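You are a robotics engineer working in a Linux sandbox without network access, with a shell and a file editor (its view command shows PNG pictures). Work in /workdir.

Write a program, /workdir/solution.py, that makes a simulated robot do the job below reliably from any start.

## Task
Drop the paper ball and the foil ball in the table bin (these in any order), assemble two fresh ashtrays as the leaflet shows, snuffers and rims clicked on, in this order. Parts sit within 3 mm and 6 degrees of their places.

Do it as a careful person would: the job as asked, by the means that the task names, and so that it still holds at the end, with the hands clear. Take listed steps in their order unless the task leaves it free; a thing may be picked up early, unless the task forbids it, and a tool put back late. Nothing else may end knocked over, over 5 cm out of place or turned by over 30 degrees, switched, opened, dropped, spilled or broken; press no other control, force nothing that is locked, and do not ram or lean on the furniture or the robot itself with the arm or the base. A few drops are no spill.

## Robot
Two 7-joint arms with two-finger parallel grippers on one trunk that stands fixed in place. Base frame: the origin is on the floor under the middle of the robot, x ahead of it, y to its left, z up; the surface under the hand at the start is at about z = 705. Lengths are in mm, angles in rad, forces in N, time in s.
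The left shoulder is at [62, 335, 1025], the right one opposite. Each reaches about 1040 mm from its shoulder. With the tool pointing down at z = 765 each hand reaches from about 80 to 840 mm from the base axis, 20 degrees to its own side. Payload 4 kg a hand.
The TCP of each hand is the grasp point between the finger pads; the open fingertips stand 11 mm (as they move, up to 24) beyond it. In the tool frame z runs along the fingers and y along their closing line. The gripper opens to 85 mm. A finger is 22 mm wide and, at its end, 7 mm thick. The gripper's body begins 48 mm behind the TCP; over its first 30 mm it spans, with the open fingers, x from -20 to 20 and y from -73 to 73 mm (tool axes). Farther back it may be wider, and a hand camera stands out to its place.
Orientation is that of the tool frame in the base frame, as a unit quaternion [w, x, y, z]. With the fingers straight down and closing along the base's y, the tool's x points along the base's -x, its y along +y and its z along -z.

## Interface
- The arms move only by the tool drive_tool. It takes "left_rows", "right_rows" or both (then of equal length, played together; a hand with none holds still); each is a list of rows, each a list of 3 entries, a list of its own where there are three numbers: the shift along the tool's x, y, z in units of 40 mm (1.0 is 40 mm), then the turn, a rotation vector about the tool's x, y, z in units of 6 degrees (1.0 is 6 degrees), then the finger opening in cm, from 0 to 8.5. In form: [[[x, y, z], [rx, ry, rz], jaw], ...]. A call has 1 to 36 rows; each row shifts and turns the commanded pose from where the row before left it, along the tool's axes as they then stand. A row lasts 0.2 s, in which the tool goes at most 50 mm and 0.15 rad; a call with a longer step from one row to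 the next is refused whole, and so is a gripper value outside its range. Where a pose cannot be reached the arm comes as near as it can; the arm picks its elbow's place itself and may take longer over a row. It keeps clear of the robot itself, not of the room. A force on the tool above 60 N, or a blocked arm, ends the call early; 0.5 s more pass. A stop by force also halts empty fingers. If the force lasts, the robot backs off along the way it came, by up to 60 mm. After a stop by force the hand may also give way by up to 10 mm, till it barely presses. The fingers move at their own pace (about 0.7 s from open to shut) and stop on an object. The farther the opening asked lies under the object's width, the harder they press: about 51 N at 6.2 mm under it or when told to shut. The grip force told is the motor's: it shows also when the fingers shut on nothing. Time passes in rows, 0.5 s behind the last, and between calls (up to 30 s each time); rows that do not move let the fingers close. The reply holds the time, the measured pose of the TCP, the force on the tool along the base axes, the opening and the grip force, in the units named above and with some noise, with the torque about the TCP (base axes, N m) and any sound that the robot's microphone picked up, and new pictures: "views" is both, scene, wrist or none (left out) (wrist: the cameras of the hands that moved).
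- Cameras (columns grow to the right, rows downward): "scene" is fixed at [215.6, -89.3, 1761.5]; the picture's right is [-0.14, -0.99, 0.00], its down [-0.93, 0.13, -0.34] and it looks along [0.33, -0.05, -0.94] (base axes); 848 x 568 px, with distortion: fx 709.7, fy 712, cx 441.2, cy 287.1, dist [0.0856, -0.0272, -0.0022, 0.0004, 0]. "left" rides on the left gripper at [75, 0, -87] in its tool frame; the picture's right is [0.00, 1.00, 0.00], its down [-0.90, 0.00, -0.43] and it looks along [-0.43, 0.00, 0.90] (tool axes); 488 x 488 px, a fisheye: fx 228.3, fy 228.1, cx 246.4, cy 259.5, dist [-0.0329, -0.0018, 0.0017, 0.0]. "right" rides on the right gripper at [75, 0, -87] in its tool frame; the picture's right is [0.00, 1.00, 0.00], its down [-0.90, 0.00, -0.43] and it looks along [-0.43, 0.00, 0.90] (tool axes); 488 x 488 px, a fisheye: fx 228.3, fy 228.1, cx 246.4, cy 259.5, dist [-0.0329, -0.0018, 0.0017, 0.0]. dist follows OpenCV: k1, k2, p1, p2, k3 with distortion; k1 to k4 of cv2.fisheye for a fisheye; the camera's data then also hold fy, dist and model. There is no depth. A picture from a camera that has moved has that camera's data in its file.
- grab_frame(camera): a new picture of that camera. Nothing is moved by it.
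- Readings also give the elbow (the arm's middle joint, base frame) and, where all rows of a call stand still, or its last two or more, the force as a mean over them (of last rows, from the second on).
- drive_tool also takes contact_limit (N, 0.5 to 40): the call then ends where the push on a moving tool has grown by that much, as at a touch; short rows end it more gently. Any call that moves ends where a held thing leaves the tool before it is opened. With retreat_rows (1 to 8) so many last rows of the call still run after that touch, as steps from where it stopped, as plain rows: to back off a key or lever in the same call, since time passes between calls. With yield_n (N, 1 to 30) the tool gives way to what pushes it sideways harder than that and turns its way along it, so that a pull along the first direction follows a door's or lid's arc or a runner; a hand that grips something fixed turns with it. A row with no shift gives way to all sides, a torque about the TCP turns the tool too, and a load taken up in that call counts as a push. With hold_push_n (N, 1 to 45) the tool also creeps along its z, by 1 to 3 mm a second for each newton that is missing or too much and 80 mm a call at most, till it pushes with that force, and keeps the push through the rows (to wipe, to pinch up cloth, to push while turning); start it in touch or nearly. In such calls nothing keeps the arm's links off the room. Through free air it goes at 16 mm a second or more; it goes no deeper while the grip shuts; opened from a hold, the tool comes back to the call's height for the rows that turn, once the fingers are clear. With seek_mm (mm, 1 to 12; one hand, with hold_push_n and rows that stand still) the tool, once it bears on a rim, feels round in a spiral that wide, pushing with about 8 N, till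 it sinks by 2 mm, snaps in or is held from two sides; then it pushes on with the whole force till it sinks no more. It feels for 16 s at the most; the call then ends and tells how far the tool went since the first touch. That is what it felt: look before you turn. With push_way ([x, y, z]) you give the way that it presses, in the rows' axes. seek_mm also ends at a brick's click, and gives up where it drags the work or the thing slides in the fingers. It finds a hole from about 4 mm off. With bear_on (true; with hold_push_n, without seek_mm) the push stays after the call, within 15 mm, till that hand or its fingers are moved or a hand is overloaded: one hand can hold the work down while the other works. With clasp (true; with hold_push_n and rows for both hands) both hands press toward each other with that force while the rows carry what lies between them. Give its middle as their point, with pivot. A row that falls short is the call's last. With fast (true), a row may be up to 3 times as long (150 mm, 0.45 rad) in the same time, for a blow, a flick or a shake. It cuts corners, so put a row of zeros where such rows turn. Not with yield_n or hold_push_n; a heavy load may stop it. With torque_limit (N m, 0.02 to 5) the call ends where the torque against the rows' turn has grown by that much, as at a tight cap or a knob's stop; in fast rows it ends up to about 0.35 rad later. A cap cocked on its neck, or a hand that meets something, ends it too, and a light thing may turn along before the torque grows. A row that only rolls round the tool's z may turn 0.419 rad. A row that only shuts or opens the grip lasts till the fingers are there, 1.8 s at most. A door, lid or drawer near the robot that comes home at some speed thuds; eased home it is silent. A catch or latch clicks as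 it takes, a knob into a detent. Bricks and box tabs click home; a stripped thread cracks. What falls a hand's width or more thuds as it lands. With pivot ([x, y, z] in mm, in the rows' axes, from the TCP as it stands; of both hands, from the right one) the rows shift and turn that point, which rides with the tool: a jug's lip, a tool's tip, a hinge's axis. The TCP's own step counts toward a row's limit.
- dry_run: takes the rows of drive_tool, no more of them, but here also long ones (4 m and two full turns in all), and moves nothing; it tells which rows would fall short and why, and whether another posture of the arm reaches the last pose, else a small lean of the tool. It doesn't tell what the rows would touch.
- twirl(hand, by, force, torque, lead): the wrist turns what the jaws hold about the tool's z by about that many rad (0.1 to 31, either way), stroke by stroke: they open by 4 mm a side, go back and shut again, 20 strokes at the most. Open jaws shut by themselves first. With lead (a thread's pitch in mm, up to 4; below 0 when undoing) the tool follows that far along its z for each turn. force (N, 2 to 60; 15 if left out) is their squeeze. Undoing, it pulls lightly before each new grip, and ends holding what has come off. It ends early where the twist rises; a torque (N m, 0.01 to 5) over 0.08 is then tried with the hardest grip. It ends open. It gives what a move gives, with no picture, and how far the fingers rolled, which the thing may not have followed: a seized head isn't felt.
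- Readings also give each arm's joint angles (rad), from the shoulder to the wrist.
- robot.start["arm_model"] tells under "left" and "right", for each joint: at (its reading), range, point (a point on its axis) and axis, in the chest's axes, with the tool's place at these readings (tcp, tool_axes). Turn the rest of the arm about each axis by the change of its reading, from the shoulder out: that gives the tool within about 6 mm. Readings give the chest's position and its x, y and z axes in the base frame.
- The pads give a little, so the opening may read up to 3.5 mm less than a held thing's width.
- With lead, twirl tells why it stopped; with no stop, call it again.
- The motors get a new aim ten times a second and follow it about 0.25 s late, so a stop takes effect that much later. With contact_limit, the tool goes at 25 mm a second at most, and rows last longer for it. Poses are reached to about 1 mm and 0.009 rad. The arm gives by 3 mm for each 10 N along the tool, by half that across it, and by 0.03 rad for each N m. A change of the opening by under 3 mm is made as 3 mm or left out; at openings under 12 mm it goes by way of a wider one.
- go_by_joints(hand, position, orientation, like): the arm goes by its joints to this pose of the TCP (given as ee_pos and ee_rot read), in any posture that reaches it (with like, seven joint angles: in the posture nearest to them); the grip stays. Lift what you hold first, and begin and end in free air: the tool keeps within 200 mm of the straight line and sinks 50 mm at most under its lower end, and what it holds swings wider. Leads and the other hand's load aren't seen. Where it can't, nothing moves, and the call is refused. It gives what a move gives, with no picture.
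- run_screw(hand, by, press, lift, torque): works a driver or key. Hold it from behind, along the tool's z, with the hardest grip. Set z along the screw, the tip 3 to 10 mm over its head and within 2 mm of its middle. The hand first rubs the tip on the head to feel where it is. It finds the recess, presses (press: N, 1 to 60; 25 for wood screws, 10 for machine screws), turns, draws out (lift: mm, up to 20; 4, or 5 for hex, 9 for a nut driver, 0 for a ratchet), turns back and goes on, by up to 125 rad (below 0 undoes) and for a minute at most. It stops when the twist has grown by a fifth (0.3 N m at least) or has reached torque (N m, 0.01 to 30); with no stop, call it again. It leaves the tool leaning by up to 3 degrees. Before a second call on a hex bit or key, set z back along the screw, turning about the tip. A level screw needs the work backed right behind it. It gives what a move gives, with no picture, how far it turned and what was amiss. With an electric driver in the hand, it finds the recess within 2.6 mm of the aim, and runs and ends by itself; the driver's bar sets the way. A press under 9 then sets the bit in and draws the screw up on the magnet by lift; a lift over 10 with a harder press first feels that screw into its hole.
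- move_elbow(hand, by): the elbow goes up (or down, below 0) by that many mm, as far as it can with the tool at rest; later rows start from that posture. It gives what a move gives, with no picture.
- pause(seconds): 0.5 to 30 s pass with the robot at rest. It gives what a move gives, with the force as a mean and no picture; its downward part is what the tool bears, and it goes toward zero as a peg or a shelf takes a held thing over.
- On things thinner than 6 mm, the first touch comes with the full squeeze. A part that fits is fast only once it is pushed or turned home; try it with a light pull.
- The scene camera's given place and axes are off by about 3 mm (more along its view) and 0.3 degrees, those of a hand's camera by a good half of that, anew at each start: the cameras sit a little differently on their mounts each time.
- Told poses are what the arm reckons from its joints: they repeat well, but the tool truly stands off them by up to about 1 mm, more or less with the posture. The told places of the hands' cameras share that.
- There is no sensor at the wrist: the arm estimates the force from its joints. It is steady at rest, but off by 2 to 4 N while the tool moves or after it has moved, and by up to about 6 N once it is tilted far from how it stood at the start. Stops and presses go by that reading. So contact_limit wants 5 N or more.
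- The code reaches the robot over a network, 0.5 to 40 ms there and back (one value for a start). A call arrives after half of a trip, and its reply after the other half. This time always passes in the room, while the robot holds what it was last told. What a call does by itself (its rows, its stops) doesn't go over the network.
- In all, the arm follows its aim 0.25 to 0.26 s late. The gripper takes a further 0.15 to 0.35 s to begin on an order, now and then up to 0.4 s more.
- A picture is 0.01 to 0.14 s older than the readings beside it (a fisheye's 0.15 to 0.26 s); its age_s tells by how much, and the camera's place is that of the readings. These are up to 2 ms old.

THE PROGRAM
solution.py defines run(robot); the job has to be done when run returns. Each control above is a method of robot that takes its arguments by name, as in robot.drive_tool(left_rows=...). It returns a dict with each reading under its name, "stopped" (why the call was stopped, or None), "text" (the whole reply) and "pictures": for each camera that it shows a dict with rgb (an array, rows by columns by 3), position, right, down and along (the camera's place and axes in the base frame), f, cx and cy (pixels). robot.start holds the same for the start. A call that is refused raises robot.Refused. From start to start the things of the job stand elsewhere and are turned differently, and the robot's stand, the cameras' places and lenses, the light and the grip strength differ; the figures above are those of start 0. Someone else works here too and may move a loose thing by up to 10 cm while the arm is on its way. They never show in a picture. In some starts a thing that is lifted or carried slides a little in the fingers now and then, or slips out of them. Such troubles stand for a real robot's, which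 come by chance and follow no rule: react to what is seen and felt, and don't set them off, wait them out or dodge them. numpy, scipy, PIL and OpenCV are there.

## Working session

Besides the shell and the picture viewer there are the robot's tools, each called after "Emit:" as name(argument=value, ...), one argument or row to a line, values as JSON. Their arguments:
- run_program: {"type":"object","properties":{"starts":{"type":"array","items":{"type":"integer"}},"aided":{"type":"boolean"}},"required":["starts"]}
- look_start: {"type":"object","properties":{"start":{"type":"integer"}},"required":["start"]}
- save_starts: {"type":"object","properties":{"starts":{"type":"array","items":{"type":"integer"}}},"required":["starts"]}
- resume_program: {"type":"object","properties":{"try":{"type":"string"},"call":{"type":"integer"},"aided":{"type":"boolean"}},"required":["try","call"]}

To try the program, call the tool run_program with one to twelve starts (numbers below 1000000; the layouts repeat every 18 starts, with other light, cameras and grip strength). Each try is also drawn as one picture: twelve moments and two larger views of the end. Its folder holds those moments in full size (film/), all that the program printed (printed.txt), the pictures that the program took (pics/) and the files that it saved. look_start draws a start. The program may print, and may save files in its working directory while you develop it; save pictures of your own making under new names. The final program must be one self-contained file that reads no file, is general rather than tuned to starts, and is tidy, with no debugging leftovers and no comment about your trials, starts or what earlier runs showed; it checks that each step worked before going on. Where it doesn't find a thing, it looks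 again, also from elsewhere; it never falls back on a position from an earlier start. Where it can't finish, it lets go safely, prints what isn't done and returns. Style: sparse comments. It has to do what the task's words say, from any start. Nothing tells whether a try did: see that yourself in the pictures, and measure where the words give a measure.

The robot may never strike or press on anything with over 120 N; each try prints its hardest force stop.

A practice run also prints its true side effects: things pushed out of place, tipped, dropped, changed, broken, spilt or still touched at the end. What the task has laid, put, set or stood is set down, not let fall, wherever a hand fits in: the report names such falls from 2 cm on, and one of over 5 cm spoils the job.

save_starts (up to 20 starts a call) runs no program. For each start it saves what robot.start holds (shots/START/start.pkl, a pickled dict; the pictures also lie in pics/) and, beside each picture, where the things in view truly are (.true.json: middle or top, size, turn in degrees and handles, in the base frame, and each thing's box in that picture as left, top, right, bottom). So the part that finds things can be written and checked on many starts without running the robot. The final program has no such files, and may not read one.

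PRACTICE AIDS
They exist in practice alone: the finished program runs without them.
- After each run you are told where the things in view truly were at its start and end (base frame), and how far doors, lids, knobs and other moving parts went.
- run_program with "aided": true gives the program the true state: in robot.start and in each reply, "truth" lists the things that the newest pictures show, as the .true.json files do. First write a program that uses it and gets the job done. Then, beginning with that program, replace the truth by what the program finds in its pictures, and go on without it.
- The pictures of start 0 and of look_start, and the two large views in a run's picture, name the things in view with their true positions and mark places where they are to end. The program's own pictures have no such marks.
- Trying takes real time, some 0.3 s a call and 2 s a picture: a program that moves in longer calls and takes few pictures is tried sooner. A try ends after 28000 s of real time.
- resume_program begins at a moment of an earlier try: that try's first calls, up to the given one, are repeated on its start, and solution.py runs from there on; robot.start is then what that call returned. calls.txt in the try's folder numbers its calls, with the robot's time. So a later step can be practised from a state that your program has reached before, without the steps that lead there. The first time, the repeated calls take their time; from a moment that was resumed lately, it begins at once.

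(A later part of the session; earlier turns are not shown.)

```bash
cd /workdir; for s in 20 22 29 33; do echo == $s; awk '$1>70 && $1<(s==22?205:s==29?90:130)' s=$s runs/008_start$s/log.txt | grep -vE "look|grip (4|3|29)|known|^$|located bin" | sed -E 's/ +/ /g; s/ F \[.*//' | cut -c1-140; done
```

```text
== 20
 70.3 c39 EXTRA right joints allow a turn about the tool's z of [4.014, -3.142]
 72.1 c41 EXTRA right joints allow a turn about the tool's z of [4.014, -3.142]
 75.4 c42 EXTRA right joints allow a turn about the tool's z of [4.014, -3.142]
 75.4 c42 feel False [589.8 11.4 730.1] left [ 0.3 -0.6 -1.4]
 77.0 c43 EXTRA right joints allow a turn about the tool's z of [4.014, -3.142]
 78.1 c44 EXTRA right joints allow a turn about the tool's z of [4.014, -3.142]
 78.1 c44 grip 26.4 28.1 46.4
 78.9 c45 EXTRA right joints allow a turn about the tool's z of [4.014, -3.142]
 78.9 c45 STOP stopped in row 2 (right hand): the held thing left the tool; the commanded pose is now the measured one
 78.9 c45 MISHAP a move was stopped
 80.0 c46 EXTRA right joints allow a turn about the tool's z of [4.014, -3.142]
 81.3 c47 EXTRA right joints allow a turn about the tool's z of [3.84, -3.142]
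 83.9 c48 EXTRA right joints allow a turn about the tool's z of [3.665, -3.84]
 84.6 c49 EXTRA right joints allow a turn about the tool's z of [3.665, -3.84]
 84.6 c50 located foil ball [589.3 11. 719. ] tilt 0.0 sc 1.04 ERR [-0.7 -2. 2. ] true tilt 0 yaw -48.0
 87.0 c51 EXTRA right joints allow a turn about the tool's z of [4.014, -3.142]
 87.7 c52 EXTRA right joints allow a turn about the tool's z of [4.014, -3.142]
 89.5 c54 EXTRA right joints allow a turn about the tool's z of [4.014, -3.142]
 92.8 c55 EXTRA right joints allow a turn about the tool's z of [4.014, -3.142]
 92.8 c55 feel False [589.4 11.3 732. ] left [0.1 0.3 0.5]
 94.4 c56 EXTRA right joints allow a turn about the tool's z of [4.014, -3.142]
 96.1 c57 EXTRA right joints allow a turn about the tool's z of [4.014, -3.142]
 96.1 c57 STOP stopped in row 3 (right hand): the held thing left the tool; the commanded pose is now the measured one
 96.1 c57 grip 26.4 28.1 22.0
 97.0 c58 EXTRA right joints allow a turn about the tool's z of [4.014, -3.142]
 99.8 c59 EXTRA right joints allow a turn about the tool's z of [4.189, -3.491]
 100.5 c60 EXTRA right joints allow a turn about the tool's z of [4.189, -3.491]
 102.6 c62 EXTRA right joints allow a turn about the tool's z of [3.84, -3.316]
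 103.3 c63 EXTRA right joints allow a turn about the tool's z of [3.84, -3.316]
 105.7 c65 EXTRA right joints allow a turn about the tool's z of [3.84, -3.316]
 105.7 c65 feel False [ 628.4 -103.6 808. ] left [-0.6 -0.2 0.4]
 107.2 c66 EXTRA right joints allow a turn about the tool's z of [3.84, -3.316]
 108.1 c67 EXTRA right joints allow a turn about the tool's z of [3.84, -3.316]
 110.2 c68 EXTRA right joints allow a turn about the tool's z of [4.189, -3.491]
 111.0 c69 EXTRA right joints allow a turn about the tool's z of [4.189, -3.491]
 111.0 c70 in bin True
 111.0 c70 DONE right foil ball cpu 7 
 113.5 c71 EXTRA right joints allow a turn about the tool's z of [3.316, -3.316]
 114.2 c72 EXTRA right joints allow a turn about the tool's z of [3.316, -3.316]
 116.0 c74 EXTRA right joints allow a turn about the tool's z of [3.142, -3.491]
 116.7 c75 EXTRA right joints allow a turn about the tool's z of [3.142, -3.491]
 119.0 c77 EXTRA right joints allow a turn about the tool's z of [3.316, -3.316]
 119.8 c78 EXTRA right joints allow a turn about the tool's z of [3.316, -3.316]
 119.8 c79 located paper ball [640.1 138.1 719. ] tilt 0.0 sc 0.66 ERR [ 1.1 0.1 -1. ] true tilt 0 yaw -98.0
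 122.4 c80 EXTRA right joints allow a turn about the tool's z of [3.665, -2.793]
 123.2 c81 EXTRA right joints allow a turn about the tool's z of [3.665, -2.793]
 124.9 c83 EXTRA right joints allow a turn about the tool's z of [3.665, -2.793]
 128.3 c84 EXTRA right joints allow a turn about the tool's z of [3.84, -2.793]
 128.3 c84 feel False [637.8 136.3 736.5] left [-0.3 -0.2 -1.1]
 129.8 c85 EXTRA right joints allow a turn about the tool's z of [3.84, -2.793]
== 22
 71.4 c38 EXTRA right joints allow a turn about the tool's z of [2.269, -4.189]
 72.1 c39 EXTRA right joints allow a turn about the tool's z of [2.269, -4.189]
 73.9 c41 EXTRA right joints allow a turn about the tool's z of [2.269, -4.189]
 77.2 c42 EXTRA right joints allow a turn about the tool's z of [2.269, -4.363]
 77.2 c42 feel False [733.5 -29.8 737.2] left [-1. 0.2 -0.9]
 78.7 c43 EXTRA right joints allow a turn about the tool's z of [2.269, -4.363]
 79.8 c44 EXTRA right joints allow a turn about the tool's z of [2.269, -4.363]
 79.8 c44 grip 26.4 28.8 11.2
 80.8 c45 EXTRA right joints allow a turn about the tool's z of [2.269, -4.189]
 83.5 c46 EXTRA right joints allow a turn about the tool's z of [3.142, -3.84]
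 84.2 c47 EXTRA right joints allow a turn about the tool's z of [3.142, -3.84]
 86.2 c49 EXTRA right joints allow a turn about the tool's z of [2.967, -3.491]
 87.0 c50 EXTRA right joints allow a turn about the tool's z of [2.967, -3.491]
 89.3 c52 EXTRA right joints allow a turn about the tool's z of [2.967, -3.491]
 89.3 c52 feel False [ 728.4 -163.5 809.1] left [-0.2 -1.1 -1. ]
 89.3 c52 MISHAP the foil ball did not get into the bin
 90.4 c53 EXTRA right joints allow a turn about the tool's z of [2.967, -3.491]
 91.5 c54 EXTRA right joints allow a turn about the tool's z of [2.967, -3.491]
 94.2 c55 EXTRA right joints allow a turn about the tool's z of [3.142, -3.84]
 94.9 c56 EXTRA right joints allow a turn about the tool's z of [3.142, -3.84]
 96.8 c58 EXTRA right joints allow a turn about the tool's z of [3.316, -3.665]
 97.6 c59 EXTRA right joints allow a turn about the tool's z of [3.316, -3.665]
 99.8 c61 EXTRA right joints allow a turn about the tool's z of [3.665, -4.189]
 100.5 c62 EXTRA right joints allow a turn about the tool's z of [3.665, -4.189]
 102.7 c64 EXTRA right joints allow a turn about the tool's z of [4.014, -4.538]
 103.4 c65 EXTRA right joints allow a turn about the tool's z of [4.014, -4.538]
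 105.6 c67 EXTRA right joints allow a turn about the tool's z of [3.84, -4.363]
 106.3 c68 EXTRA right joints allow a turn about the tool's z of [3.84, -4.363]
 108.6 c70 EXTRA right joints allow a turn about the tool's z of [3.665, -3.84]
 109.3 c71 EXTRA right joints allow a turn about the tool's z of [3.665, -3.84]
 111.4 c73 EXTRA right joints allow a turn about the tool's z of [3.316, -3.491]
 112.2 c74 EXTRA right joints allow a turn about the tool's z of [3.316, -3.491]
 114.8 c76 EXTRA right joints allow a turn about the tool's z of [3.142, -3.491]
 115.5 c77 EXTRA right joints allow a turn about the tool's z of [3.142, -3.491]
 115.5 c78 located foil ball [854.4 17.1 719. ] tilt 0.0 sc 1.04 ERR [ 0.4 -1.9 2. ] true tilt 0 yaw 24.0
 115.5 c78 choose pick_ball cost 30.0 [843.9 12.1 734.2] [ 10.2 -23. 0. 30. ]
 115.5 c78 choose pick_ball cost 30.0 [843.9 12.1 734.2] [ 10.2 -23. 0. 30. ]
 118.2 c79 EXTRA right joints allow a turn about the tool's z of [3.142, -2.967]
 118.9 c80 EXTRA right joints allow a turn about the tool's z of [3.142, -2.967]
 120.4 c81 EXTRA right joints allow a turn about the tool's z of [3.142, -2.967]
 122.1 c83 EXTRA right joints allow a turn about the tool's z of [3.142, -2.967]
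 125.7 c84 EXTRA right joints allow a turn about the tool's z of [3.142, -2.967]
 125.7 c84 feel False [844.1 12.7 734.5] left [0.2 0.6 0.3]
 127.4 c85 EXTRA right joints allow a turn about the tool's z of [3.142, -2.967]
 128.5 c86 EXTRA right joints allow a turn about the tool's z of [3.142, -2.967]
 128.5 c86 grip 26.4 26.4 0.0
 129.6 c87 EXTRA right joints allow a turn about the tool's z of [3.142, -2.967]
 129.6 c87 grip 23.3 26.4 17.9
 130.7 c88 EXTRA right joints allow a turn about the tool's z of [3.142, -2.967]
 134.2 c89 EXTRA right joints allow a turn about the tool's z of [3.665, -3.142]
 134.9 c90 EXTRA right joints allow a turn about the tool's z of [3.665, -3.142]
 137.0 c92 EXTRA right joints allow a turn about the tool's z of [3.491, -2.967]
 137.7 c93 EXTRA right joints allow a turn about the tool's z of [3.491, -2.967]
 139.9 c95 EXTRA right joints allow a turn about the tool's z of [3.491, -2.967]
 139.9 c95 feel False [ 729.8 -163. 811.9] left [-0.4 -0.1 -0.9]
 141.4 c96 EXTRA right joints allow a turn about the tool's z of [3.491, -2.967]
 142.3 c97 EXTRA right joints allow a turn about the tool's z of [3.491, -2.967]
 144.8 c98 EXTRA right joints allow a turn about the tool's z of [3.665, -3.316]
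 145.6 c99 EXTRA right joints allow a turn about the tool's z of [3.665, -3.316]
 145.6 c100 in bin True
 145.6 c100 DONE right foil ball cpu 13 
 148.5 c101 EXTRA right joints allow a turn about the tool's z of [3.316, -3.316]
 149.2 c102 EXTRA right joints allow a turn about the tool's z of [3.316, -3.316]
 151.0 c104 EXTRA right joints allow a turn about the tool's z of [3.142, -3.316]
 151.7 c105 EXTRA right joints allow a turn about the tool's z of [3.142, -3.316]
 151.7 c106 located paper ball [770. 50.3 719. ] tilt 0.0 sc 0.86 ERR [ 2. -1.7 -1. ] true tilt 105 yaw -41.0
 151.7 c106 choose pick_ball cost 11.9 [768.4 47.2 739. ] [ 12. -22.1 0. 10. ]
 151.7 c106 choose pick_ball cost 19.4 [764.5 47.3 739.8] [ 8.2 -15.1 0. -20. ]
 155.3 c107 EXTRA right joints allow a turn about the tool's z of [3.142, -3.84]
 156.0 c108 EXTRA right joints allow a turn about the tool's z of [3.142, -3.84]
 156.7 c109 EXTRA right joints allow a turn about the tool's z of [3.142, -3.84]
 158.5 c111 EXTRA right joints allow a turn about the tool's z of [3.142, -3.84]
 161.8 c112 EXTRA right joints allow a turn about the tool's z of [3.142, -3.84]
 161.8 c112 feel False [769. 46.8 738.9] left [ 0.6 -0.4 -0.1]
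 163.3 c113 EXTRA right joints allow a turn about the tool's z of [3.142, -3.84]
 164.4 c114 EXTRA right joints allow a turn about the tool's z of [3.142, -3.84]
 164.4 c114 grip 26.4 26.4 0.3
 165.5 c115 EXTRA right joints allow a turn about the tool's z of [3.142, -3.84]
 165.5 c115 grip 23.3 23.6 0.2
 166.6 c116 EXTRA right joints allow a turn about the tool's z of [3.142, -3.84]
 166.6 c116 grip 20.2 20.4 0.2
 167.7 c117 EXTRA right joints allow a turn about the tool's z of [3.142, -3.84]
 167.7 c117 grip 17.1 17.6 0.5
 168.8 c118 EXTRA right joints allow a turn about the tool's z of [3.142, -3.84]
 168.8 c118 grip 14.0 13.7 0.0
 168.8 c118 MISHAP the paper ball was missed
 170.0 c119 EXTRA right joints allow a turn about the tool's z of [3.142, -3.84]
 171.3 c120 EXTRA right joints allow a turn about the tool's z of [3.142, -3.84]
 174.0 c121 EXTRA right joints allow a turn about the tool's z of [2.967, -3.491]
 174.7 c122 EXTRA right joints allow a turn about the tool's z of [2.967, -3.491]
 176.5 c124 EXTRA right joints allow a turn about the tool's z of [2.967, -3.491]
 177.2 c125 EXTRA right joints allow a turn about the tool's z of [2.967, -3.491]
 177.2 c126 located paper ball [743. 24.6 719. ] tilt 0.0 sc 0.92 ERR [ 1. -1.4 -2. ] true tilt 82 yaw 125.0
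 177.2 c126 choose pick_ball cost 8.1 [741.1 23.8 737.2] [ 8. -15.2 0. 30. ]
 177.2 c126 choose pick_ball cost 18.0 [741.3 17.1 740.8] [ 8. -15.2 0. -50. ]
 179.8 c127 EXTRA right joints allow a turn about the tool's z of [3.316, -3.316]
 180.6 c128 EXTRA right joints allow a turn about the tool's z of [3.316, -3.316]
 182.3 c130 EXTRA right joints allow a turn about the tool's z of [3.316, -3.316]
 185.6 c131 EXTRA right joints allow a turn about the tool's z of [3.316, -3.316]
 185.6 c131 feel False [740.9 24. 736.7] left [-0.2 0.2 -0.5]
 187.1 c132 EXTRA right joints allow a turn about the tool's z of [3.316, -3.316]
 188.2 c133 EXTRA right joints allow a turn about the tool's z of [3.316, -3.316]
 188.2 c133 grip 26.4 26.4 1.2
 189.3 c134 EXTRA right joints allow a turn about the tool's z of [3.316, -3.316]
 189.3 c134 grip 23.3 24.4 3.7
 190.7 c135 EXTRA right joints allow a turn about the tool's z of [3.316, -3.316]
 190.7 c135 grip 20.2 22.8 8.7
 191.6 c136 EXTRA right joints allow a turn about the tool's z of [3.316, -3.316]
 195.3 c137 EXTRA right joints allow a turn about the tool's z of [3.665, -3.316]
 196.0 c138 EXTRA right joints allow a turn about the tool's z of [3.665, -3.316]
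 198.0 c140 EXTRA right joints allow a turn about the tool's z of [3.665, -3.316]
 198.7 c141 EXTRA right joints allow a turn about the tool's z of [3.665, -3.316]
 201.4 c143 EXTRA right joints allow a turn about the tool's z of [4.189, -3.84]
 202.1 c144 EXTRA right joints allow a turn about the tool's z of [4.189, -3.84]
 204.8 c146 EXTRA right joints allow a turn about the tool's z of [3.84, -3.491]
== 29
 71.8 c41 EXTRA right joints allow a turn about the tool's z of [3.491, -3.142]
 75.2 c42 EXTRA right joints allow a turn about the tool's z of [3.491, -3.142]
 75.2 c42 feel False [703.5 10.7 736.4] left [ 0.1 0.2 -0.3]
 76.7 c43 EXTRA right joints allow a turn about the tool's z of [3.491, -3.142]
 77.8 c44 EXTRA right joints allow a turn about the tool's z of [3.491, -3.142]
 77.8 c44 grip 26.4 28.5 7.7
 78.7 c45 EXTRA right joints allow a turn about the tool's z of [3.491, -3.142]
 82.0 c46 EXTRA right joints allow a turn about the tool's z of [3.84, -3.491]
 82.0 c46 HEARD thud {}
 82.7 c47 EXTRA right joints allow a turn about the tool's z of [3.84, -3.491]
 84.7 c49 EXTRA right joints allow a turn about the tool's z of [3.491, -3.142]
 85.4 c50 EXTRA right joints allow a turn about the tool's z of [3.491, -3.142]
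 87.8 c52 EXTRA right joints allow a turn about the tool's z of [3.665, -3.316]
 87.8 c52 feel False [ 679.5 -143.7 807.3] left [ 0.3 -0.5 -1. ]
 87.8 c52 MISHAP the foil ball did not get into the bin
 88.9 c53 EXTRA right joints allow a turn about the tool's z of [3.665, -3.316]
== 33
 70.4 c38 EXTRA right joints allow a turn about the tool's z of [3.84, -3.142]
 71.1 c39 EXTRA right joints allow a turn about the tool's z of [3.84, -3.142]
 72.9 c41 EXTRA right joints allow a turn about the tool's z of [3.84, -3.142]
 76.2 c42 EXTRA right joints allow a turn about the tool's z of [3.84, -3.316]
 76.2 c42 feel False [644.1 18.5 733.2] left [-0.8 -0. 0.1]
 77.8 c43 EXTRA right joints allow a turn about the tool's z of [3.84, -3.316]
 78.9 c44 EXTRA right joints allow a turn about the tool's z of [3.84, -3.316]
 78.9 c44 grip 26.4 28.1 40.0
 79.9 c45 EXTRA right joints allow a turn about the tool's z of [3.84, -3.316]
 79.9 c45 STOP stopped in row 2 (right hand): the held thing left the tool; the commanded pose is now the measured one
 79.9 c45 MISHAP a move was stopped
 81.0 c46 EXTRA right joints allow a turn about the tool's z of [3.84, -3.316]
 82.3 c47 EXTRA right joints allow a turn about the tool's z of [3.84, -3.142]
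 84.8 c48 EXTRA right joints allow a turn about the tool's z of [3.665, -3.491]
 85.5 c49 EXTRA right joints allow a turn about the tool's z of [3.665, -3.491]
 85.5 c50 located foil ball [647. 19.2 719. ] tilt 0.0 sc 1.04 ERR [-0. 0.2 2. ] true tilt 0 yaw 166.0
 87.8 c51 EXTRA right joints allow a turn about the tool's z of [3.84, -3.142]
 88.5 c52 EXTRA right joints allow a turn about the tool's z of [3.84, -3.142]
 90.3 c54 EXTRA right joints allow a turn about the tool's z of [3.84, -3.142]
 93.6 c55 EXTRA right joints allow a turn about the tool's z of [3.84, -3.316]
 93.6 c55 feel False [645.4 18.5 732.1] left [ 0.6 0.6 -1. ]
 95.2 c56 EXTRA right joints allow a turn about the tool's z of [3.84, -3.316]
 96.3 c57 EXTRA right joints allow a turn about the tool's z of [3.84, -3.316]
 96.3 c57 grip 26.4 27.7 39.2
 97.1 c58 EXTRA right joints allow a turn about the tool's z of [3.84, -3.316]
 97.1 c58 STOP stopped in row 2 (right hand): the held thing left the tool; the commanded pose is now the measured one
 97.1 c58 MISHAP a move was stopped
 98.2 c59 EXTRA right joints allow a turn about the tool's z of [3.84, -3.316]
 99.5 c60 EXTRA right joints allow a turn about the tool's z of [3.84, -3.142]
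 102.1 c61 EXTRA right joints allow a turn about the tool's z of [3.665, -3.491]
 102.8 c62 EXTRA right joints allow a turn about the tool's z of [3.665, -3.491]
 102.8 c63 located foil ball [647.5 19.2 719. ] tilt 0.0 sc 1.04 ERR [0.5 0.2 2. ] true tilt 0 yaw 166.0
 105.1 c64 EXTRA right joints allow a turn about the tool's z of [3.84, -3.142]
 105.8 c65 EXTRA right joints allow a turn about the tool's z of [3.84, -3.142]
 106.5 c66 EXTRA right joints allow a turn about the tool's z of [3.84, -3.142]
 108.3 c68 EXTRA right joints allow a turn about the tool's z of [3.84, -3.142]
 111.7 c69 EXTRA right joints allow a turn about the tool's z of [3.84, -3.316]
 111.7 c69 feel False [645. 17.1 732. ] left [-0.3 -0.8 -1.1]
 113.2 c70 EXTRA right joints allow a turn about the tool's z of [3.84, -3.316]
 114.3 c71 EXTRA right joints allow a turn about the tool's z of [3.84, -3.316]
 114.3 c71 grip 26.4 27.7 39.7
 115.3 c72 EXTRA right joints allow a turn about the tool's z of [3.84, -3.316]
 115.3 c72 STOP stopped in row 2 (right hand): the held thing left the tool; the commanded pose is now the measured one
 115.3 c72 MISHAP a move was stopped
 116.4 c73 EXTRA right joints allow a turn about the tool's z of [3.84, -3.316]
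 117.8 c74 EXTRA right joints allow a turn about the tool's z of [3.84, -3.142]
 120.3 c75 EXTRA right joints allow a turn about the tool's z of [3.665, -3.491]
 121.0 c76 EXTRA right joints allow a turn about the tool's z of [3.665, -3.491]
 121.0 c77 located foil ball [646.8 18.7 719. ] tilt 0.0 sc 1.04 ERR [-0.2 0.7 2. ] true tilt 0 yaw 164.0
 123.3 c78 EXTRA right joints allow a turn about the tool's z of [3.84, -3.142]
 124.1 c79 EXTRA right joints allow a turn about the tool's z of [3.84, -3.142]
 125.9 c81 EXTRA right joints allow a turn about the tool's z of [3.84, -3.142]
 129.2 c82 EXTRA right joints allow a turn about the tool's z of [3.84, -3.316]
 129.2 c82 feel False [644.3 16.9 732.6] left [-0.3 -0.5 -0.5]
```

```bash
cd /workdir/dev && cat build.sh ed.py && cat p3_hands.py
```

```text
#!/bin/bash
cd /workdir/dev
python3 - "$@" <<'P'
import glob,sys
s='\n\n\n'.join(open(f).read().strip('\n') for f in sorted(glob.glob('p[0-9]_*.py')))+'\n'
if 'final' not in sys.argv: s+=open('shim.py').read()
for f in sys.argv[1:]:
    if f.endswith('.py'): s+='\n'+open(f).read()
compile(s,'s','exec');open('../solution.py','w').write(s);print(len(s.splitlines()),'lines')
P
def sub(f,*pairs):
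    s=open(f).read()
    for a,b in zip(pairs[::2],pairs[1::2]):
        assert s.count(a)==1,(f,s.count(a),a[:70])
        s=s.replace(a,b)
    open(f,'w').write(s)
def span(f,a,b,new):
    s=open(f).read();assert s.count(a)==1,(f,s.count(a),a);i=s.index(a);j=s.index(b,i) if b else len(s)
    open(f,'w').write(s[:i]+new+s[j:])
# ---------------------------------------------------------------- hands

# The hand frame is the tool frame flipped: x toward the camera, y the closing line, z toward the wrist.
Pose = namedtuple('Pose', 'position rot')
FLIP = np.array([1.0, -1.0, -1.0])
CAMERA = np.array([75.0, 0.0, 87.0])


class Mishap(Exception):
    """A step went wrong, but may be tried again."""


class Stuck(Exception):
    """The job can't go on."""


def attitude(yaw, lean=np.zeros(3)):
    """Fingers down and the camera toward yaw, then turned by the rotation vector lean."""
    return turn(lean) @ turn(UP * yaw)


def shifted(pose, by):
    return Pose(pose.position + by, pose.rot)


class Hand:
    def __init__(self, robot, side):
        self.robot, self.side = robot, side
        self.sign = 1 if side == 'left' else -1
        self.shoulder = np.array([62.0, 335.0 * self.sign, 1025.0])
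        self.white = white_of(robot.start['pictures'][side]['rgb'])
        self.mount = np.zeros(6)
        self.jaw, self.load, self.clicked = 85.0, None, False
        self.read(robot.start)

    def read(self, reply):
        w, x, y, z = reply[self.side + '_ee_rot']
        rot = Rotation.from_quat([x, y, z, w]).as_matrix() * FLIP
        self.pose = Pose(np.array(reply[self.side + '_ee_pos'], float), rot)
        self.width, self.squeeze = reply[self.side + '_grip_width'], reply[self.side + '_grip_force']
        self.force = np.array(reply[self.side + '_ft_force'], float)
        self.clicked |= any(sound in str(reply.get('heard')) for sound in ('snap', 'click'))
        return reply.get('stopped')

    def azimuth(self, position):
        return bearing(position - self.shoulder)

    def angles(self, pose):
        """Lean and yaw of a pose, the yaw unwound so that the last joint stays in its range."""
        lean = swing(UP, pose.rot[:, 2])
        ahead = self.azimuth(pose.position)
        return Rotation.from_matrix(lean).as_rotvec(), ahead + wrap(bearing(lean.T @ pose.rot[:, 0]) - ahead)

    def strain(self, pose):
        """A cost that grows toward the ends of the arm's reach and of the wrist's roll."""
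        reach = np.linalg.norm(pose.position + 310 * pose.rot[:, 2] - self.shoulder)
        roll = abs(self.angles(pose)[1] - self.azimuth(pose.position))
        return max(reach - 705, 280 - reach, 0) + 0.5 * roll ** 2 + 100 * max(roll - 2.3, 0)

    def path(self, poses, step, swivel=0.14):
        path = [poses[0]]
        for start, goal in zip(poses, poses[1:]):
            a, b = (np.hstack([pose.position, *self.angles(pose)]) for pose in (start, goal))
            d = b - a
            n = int(max(np.linalg.norm(d[:3]) / step, (np.linalg.norm(d[3:6]) + abs(d[6])) / swivel)) + 1
            path += [Pose(c[:3], attitude(c[6], c[3:6])) for c in np.linspace(a, b, n + 1)[1:]]
        return path

    def rows(self, poses, step, swivel=0.14):
        path = self.path([self.pose, *poses], step, swivel)
        return [[(FLIP * (a.rot.T @ (b.position - a.position)) / 40).tolist(),
                 (FLIP * np.degrees(Rotation.from_matrix(a.rot.T @ b.rot).as_rotvec()) / 6).tolist(),
                 self.jaw / 10] for a, b in zip(path, path[1:])]

    def reaches(self, *poses):
        reply = self.robot.dry_run(**{self.side + '_rows': self.rows(poses, 150, 0.6)})
        return not any('short' in key for key in reply)

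    def drive(self, rows, **options):
        """Play the rows; tell whether they were stopped."""
        return any(self.read(self.robot.drive_tool(**{self.side + '_rows': rows[k:k + 36]}, **options))
                   for k in range(0, len(rows), 36))

    def rest(self, rows=1, **options):
        return self.drive([[[0, 0, 0], [0, 0, 0], self.jaw / 10]] * rows, **options)

    def grip(self, opening):
        self.jaw = float(np.clip(opening, 0, 85))
        self.rest(3)

    def move(self, *poses, within=4.0):
        for _ in range(3):
            if self.drive(self.rows(poses, 30 if self.load else 45)):
                raise Mishap('a move was stopped')
            poses = poses[-1:]
            miss = np.linalg.norm(self.pose.position - poses[0].position)
            if miss < within:
                break
        if miss > 8 or Rotation.from_matrix(self.pose.rot.T @ poses[0].rot).magnitude() > 0.06:
            raise Mishap('a pose is out of reach')

    def feel(self, pose, step=2.0, limit=6.0):
        """Go toward the pose as far as the first touch; tell whether there was one."""
        return self.drive(self.rows([pose], step), contact_limit=limit)

    def rise(self, by):
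        self.move(shifted(self.pose, UP * by))

    def look(self):
        self.rest()
        picture = self.robot.grab_frame(camera=self.side)['pictures'][self.side]
        return View(picture, self.white, self.mount, self.pose, self.width)

    def take(self, thing):
        self.load = thing.moved(self.pose.rot.T, -self.pose.rot.T @ self.pose.position)

    def held(self):
        return self.load.moved(self.pose.rot, self.pose.position)

    def bulk(self, opening, spacing, loaded):
        """Points on the hand (and on its load), and the extra room that each wants."""
        blocks = hand_blocks(opening)
        near = [block_points(b, spacing) for b in blocks[:4]]
        if loaded and self.load:
            near += [self.load.place(circle(24) * self.load.radius * k + UP * z)
                     for k in (0.3, 0.65, 1) for z in (0, self.load.height)]
        near, body = np.concatenate(near), np.concatenate([block_points(b, 16) for b in blocks[4:]])
        return np.concatenate([near, body]), np.repeat([0.0, 8.0], [len(near), len(body)])

    def pinches(self):
        return self.width > 2 and self.squeeze > 3

    def unfold(self):
        """Go to a posture in which the wrist can roll far either way."""
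        for out, height in ((480, 1000), (400, 1050), (540, 1080)):
            try:
                self.read(self.robot.go_by_joints(hand=self.side, position=[380, out * self.sign, height],
                                                  orientation=[0, 1, 0, 0], like=[0, 0.5, 0, 1.5, 0, 1.2, 0]))
                return
            except self.robot.Refused:
                continue
        raise Stuck('the %s arm finds no working posture' % self.side)
```

```bash
cd /workdir/dev && cat p4_table.py
```

```text
# ---------------------------------------------------------------- the table

# offset: of the fingers from the axis; tips: their height over the foot; opening, squeeze, width: of the
# jaws before, asked and holding; entry, rest: the foot's height as it meets the work and as it sits.
Part = namedtuple('Part', 'offset tips opening squeeze width entry rest period')
PARTS = {
    'dish': Part(41.8, 18, 24, 0, 4.1, SEAT + 7, SEAT, None),
    'liner': Part(0, 20, 30, 0, 11.9, SEAT + 34, SEAT + 4, None),
    'grate': Part(0, 4.5, 40, 12, 20.7, SEAT + 41, SEAT + 20, np.pi),
    'snuffer': Part(0, 4, 40, 10, 18.6, SEAT + 41, SEAT + 35.3, None),
    'rim': Part(36.8, 6, 30, 10, 20.4, SEAT + 52, SEAT + 29, 2 * np.pi / 3),
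}
BALLS = ('foil ball', 'paper ball')
GOLDEN = ('foil ball', 'snuffer', 'lying snuffer')
YAWS = np.radians(np.arange(0, 360, 10))


def cheapest(options, more):
    """The best of (cost, item) options, counting the further cost more(item) only where it can matter."""
    best = (np.inf, None)
    for cost, item in sorted(options, key=lambda option: option[0]):
        if cost >= best[0]:
            break
        best = min(best, (cost + more(item), item), key=lambda option: option[0])
    return best


def clash(a, b):
    """Whether two findings can't both be true."""
    small, big = sorted((a, b), key=lambda t: t.radius)
    if small.radius < 20 < big.radius and big.kind not in ('bin', 'bowl'):
        if big.kind == 'tray' or small.kind in GOLDEN:
            return False
    return apart(a.middle, b.middle) < 0.8 * (a.radius + b.radius)


class Table:
    """What has been seen on the table, and how a hand gets about over it."""

    def __init__(self):
        self.things = []
        self.stand = self.felt = self.backdrop = None
        self.built = {'left': [], 'right': []}

    def seat(self, side, z=SEAT):
        return at_height(self.stand.rings[side == 'right'].foot, z)

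    def stacks(self):
        return [Thing(kind, self.seat(side, PARTS[kind].rest)) for side in self.built for kind in self.built[side]]

    def obstacles(self, skip=None):
        return [o for o in [self.stand, self.felt, self.backdrop] + self.things + self.stacks()
                if o and o is not skip]

    def support(self, thing):
        """The height of what lies under a small thing."""
        column = at_height(thing.middle, 0) + UP * np.arange(SEAT + 42, TABLE, -1.0)[:, None]
        gaps = np.min([o.distance(column) for o in self.obstacles(thing) if o is not self.backdrop], 0)
        return column[gaps < 0.1, 2].max(initial=TABLE)

    def crowding(self, poses, bulk, room, skip=None):
        points = np.concatenate([pose.position + bulk[0] @ pose.rot.T for pose in poses])
        wanted = room + np.tile(bulk[1], len(poses))
        total = 0.0
        for o in self.obstacles(skip):
            near = slice(None)
            if isinstance(o, Thing):
                if min(apart(o.middle, pose.position) for pose in poses) > 300:
                    continue
                near = points[:, 2] < o.middle[2] + o.height + 40
            total += (wanted[near] - o.distance(points[near])).max(initial=0)
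        return total

    def choose(self, hand, options, bulk, room, skip=None):
        """The cost and the pose of the best of (cost, pose) options."""
        def effort(pose):
            return hand.strain(pose) + 0.3 * abs(hand.angles(pose)[1] - yaw)

        def hindrance(pose):
            cost = 3 * self.crowding([pose, shifted(pose, 25 * UP)], bulk, room, skip)
            if cost < 20 and pose.rot[2, 2] < 0.9 and not hand.reaches(shifted(pose, 60 * UP), pose):
                cost += 200
            return cost

        yaw = hand.angles(hand.pose)[1]
        return cheapest([(cost + effort(pose), pose) for cost, pose in options], hindrance)

    def travel(self, hand, goal, within=4.0):
        """Go up, across and down to the goal, no higher than needed."""
        def hindrance(way):
            return self.crowding(hand.path(way, 30, 0.3), bulk, 10)

        bulk = hand.bulk(max(hand.jaw, hand.width), 12, True)
        ends = hand.pose, goal
        low = TABLE + 42 - min((bulk[0] @ pose.rot[2]).min() for pose in ends)
        ways = [(0.02 * z, [shifted(pose, UP * max(low + z - pose.position[2], 0)) for pose in ends])
                for z in range(0, 130, 12)]
        hand.move(*cheapest(ways, hindrance)[1], goal, within=within)

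    def look_down(self, hand, point, height, rots=None):
        """A view from above the point, from that height over the table if there is room."""
        options = [(cost + 0.06 * lift, Pose(at_height(point, TABLE + height + lift) - rot @ CAMERA, rot))
                   for cost, rot in rots or attitudes(hand, point) for lift in (0, 10, 20, 35, 50, 70, 95)]
        self.travel(hand, self.choose(hand, options, hand.bulk(max(hand.jaw, hand.width), 12, True), 10)[1])
        return hand.look()

    def remember(self, thing):
        rivals = [t for t in self.things if clash(t, thing)]
        known = any(t.kind == thing.kind and t.score > thing.score and apart(t.foot, thing.foot) < 12 for t in rivals)
        if known or any(clash(t, thing) for t in self.stacks()):
            return
        if all(t.kind == thing.kind or t.radius < 20 or thing.radius > 20 and t.score < thing.score for t in rivals):
            self.things = [t for t in self.things if t not in rivals] + [thing]

    def forget(self, thing):
        self.things = [t for t in self.things if t is not thing]

    def note(self, view):
        """Remember all that the view shows."""
        centre, half = at_height(view.position, TABLE + 14), 0.8 * (view.position[2] - TABLE)
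        self.felt = Felt(view)
        for kind in ('bin', 'bowl', 'tray', 'dish', 'liner', 'grate', 'rim'):
            for thing in find_round(view, kind, centre, half):
                if apart(thing.middle, centre) < half + thing.radius / 2:
                    self.remember(thing)
        for thing in find_paper(view, centre, half)[::-1] + find_gold(view, centre, half):
            if apart(thing.middle, centre) < half:
                self.remember(thing)

    def best(self, hand, kinds):
        def merit(t):
            if t.kind == 'paper ball':
                return t.score - 0.2 + 0.5 * any(o.kind == 'tray' and apart(o.foot, t.foot) < 52 for o in self.things)
            if t.kind in ('foil ball', 'bin'):
                return t.score
            return t.score * (hand.sign * (t.foot[1] - self.stand.middle[1]) > -110)

        return max((t for t in self.things if t.kind in kinds and merit(t) > 0.5), key=merit, default=None)

    def locate(self, hand, kinds, height=185):
        """Find a thing of these kinds; give it with a close view from above."""
        spots = [self.stand.middle + [x, y * hand.sign, 0] for x in (-90, 30, 150) for y in (-90, 70, 230, 390)]
        doubtful = [t for t in self.things if kinds[0] in GOLDEN and t.kind in GOLDEN and t.kind not in kinds
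                    and apart(t.foot, hand.shoulder) < 800]
        for _ in range(30):
            guess = self.best(hand, kinds)
            if guess:
                view = self.look_down(hand, guess.middle, height)
                self.forget(guess)
                self.note(view)
                thing = self.best(hand, kinds)
                if thing and apart(thing.middle, guess.middle) < 15:
                    return thing, view
            elif spots:
                spots.sort(key=lambda spot: apart(spot, hand.pose.position + hand.pose.rot @ CAMERA))
                self.note(self.look_down(hand, spots.pop(0), 250))
            elif doubtful:
                self.note(self.look_down(hand, doubtful.pop().middle, 170))
        raise Stuck('the %s was not found' % kinds[0])

    def landmark(self, side):
        built = self.built[side]
        return ('rim', SEAT + 28) if 'rim' in built else ('seated dish' if built else 'ring', SEAT)

    def see_stand(self, view):
        """Find the stand by its rings, or by what sits in them."""
        half = 0.9 * (view.position[2] - TABLE)
        left, right = (find_round(view, kind, view.position, half, z) for kind, z in map(self.landmark, self.built))
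        along = heading(self.stand.angle if self.stand else -np.pi / 2)
        pairs = [Stand((a.foot + b.foot) / 2, bearing(b.foot - a.foot), a.score + b.score) for a in left
                 for b in right if abs(apart(a.foot, b.foot) - RING_PITCH) < 5 and (b.foot - a.foot) @ along > 0]
        if pairs:
            self.stand = max(pairs, key=lambda stand: stand.score)
        return bool(pairs)

    def find_stand(self, hand):
        centre = self.stand.middle if self.stand else np.array([480.0, 0, SEAT])
        for x, y in ((0, 0), (0, 90), (-80, 0), (80, 0), (0, -90), (-60, 180), (60, -160)):
            if self.see_stand(self.look_down(hand, centre + [x, y * hand.sign, 0], 260)):
                return
        raise Stuck('the stand was not found')

    def tune_camera(self, hand):
        for _ in range(3):
            ahead = hand.azimuth(self.stand.middle)
            views = []
            for yaw, height in ((ahead - 2.0, 175), (ahead, 215), (ahead + 2.0, 175)):
                views.append(self.look_down(hand, self.stand.middle + 40 * heading(yaw), height, [(0, attitude(yaw))]))
            mount, stand = calibrate(views, self.stand)
            if stand.score > 0.8 and np.abs(mount[:3]).max() < 8:
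                hand.mount, self.stand = mount, stand
                return
            self.find_stand(hand)

    def survey(self, hand, x, y):
        self.note(self.look_down(hand, self.stand.middle + [x, y, 0], 290))

    def park(self, hand):
        y = self.stand.middle[1] if self.stand else 0
        self.travel(hand, Pose(np.array([400, y + 400 * hand.sign, 900.0]), attitude(0.0)))


def attitudes(hand, point):
    """(cost, rotation) of a hand that points down, or leans so as to reach farther."""
    across = np.cross(heading(hand.azimuth(point)), UP)
    return [(8 * lean, attitude(yaw, across * lean)) for yaw in YAWS for lean in (0, 0.15, 0.3, 0.44)]
```

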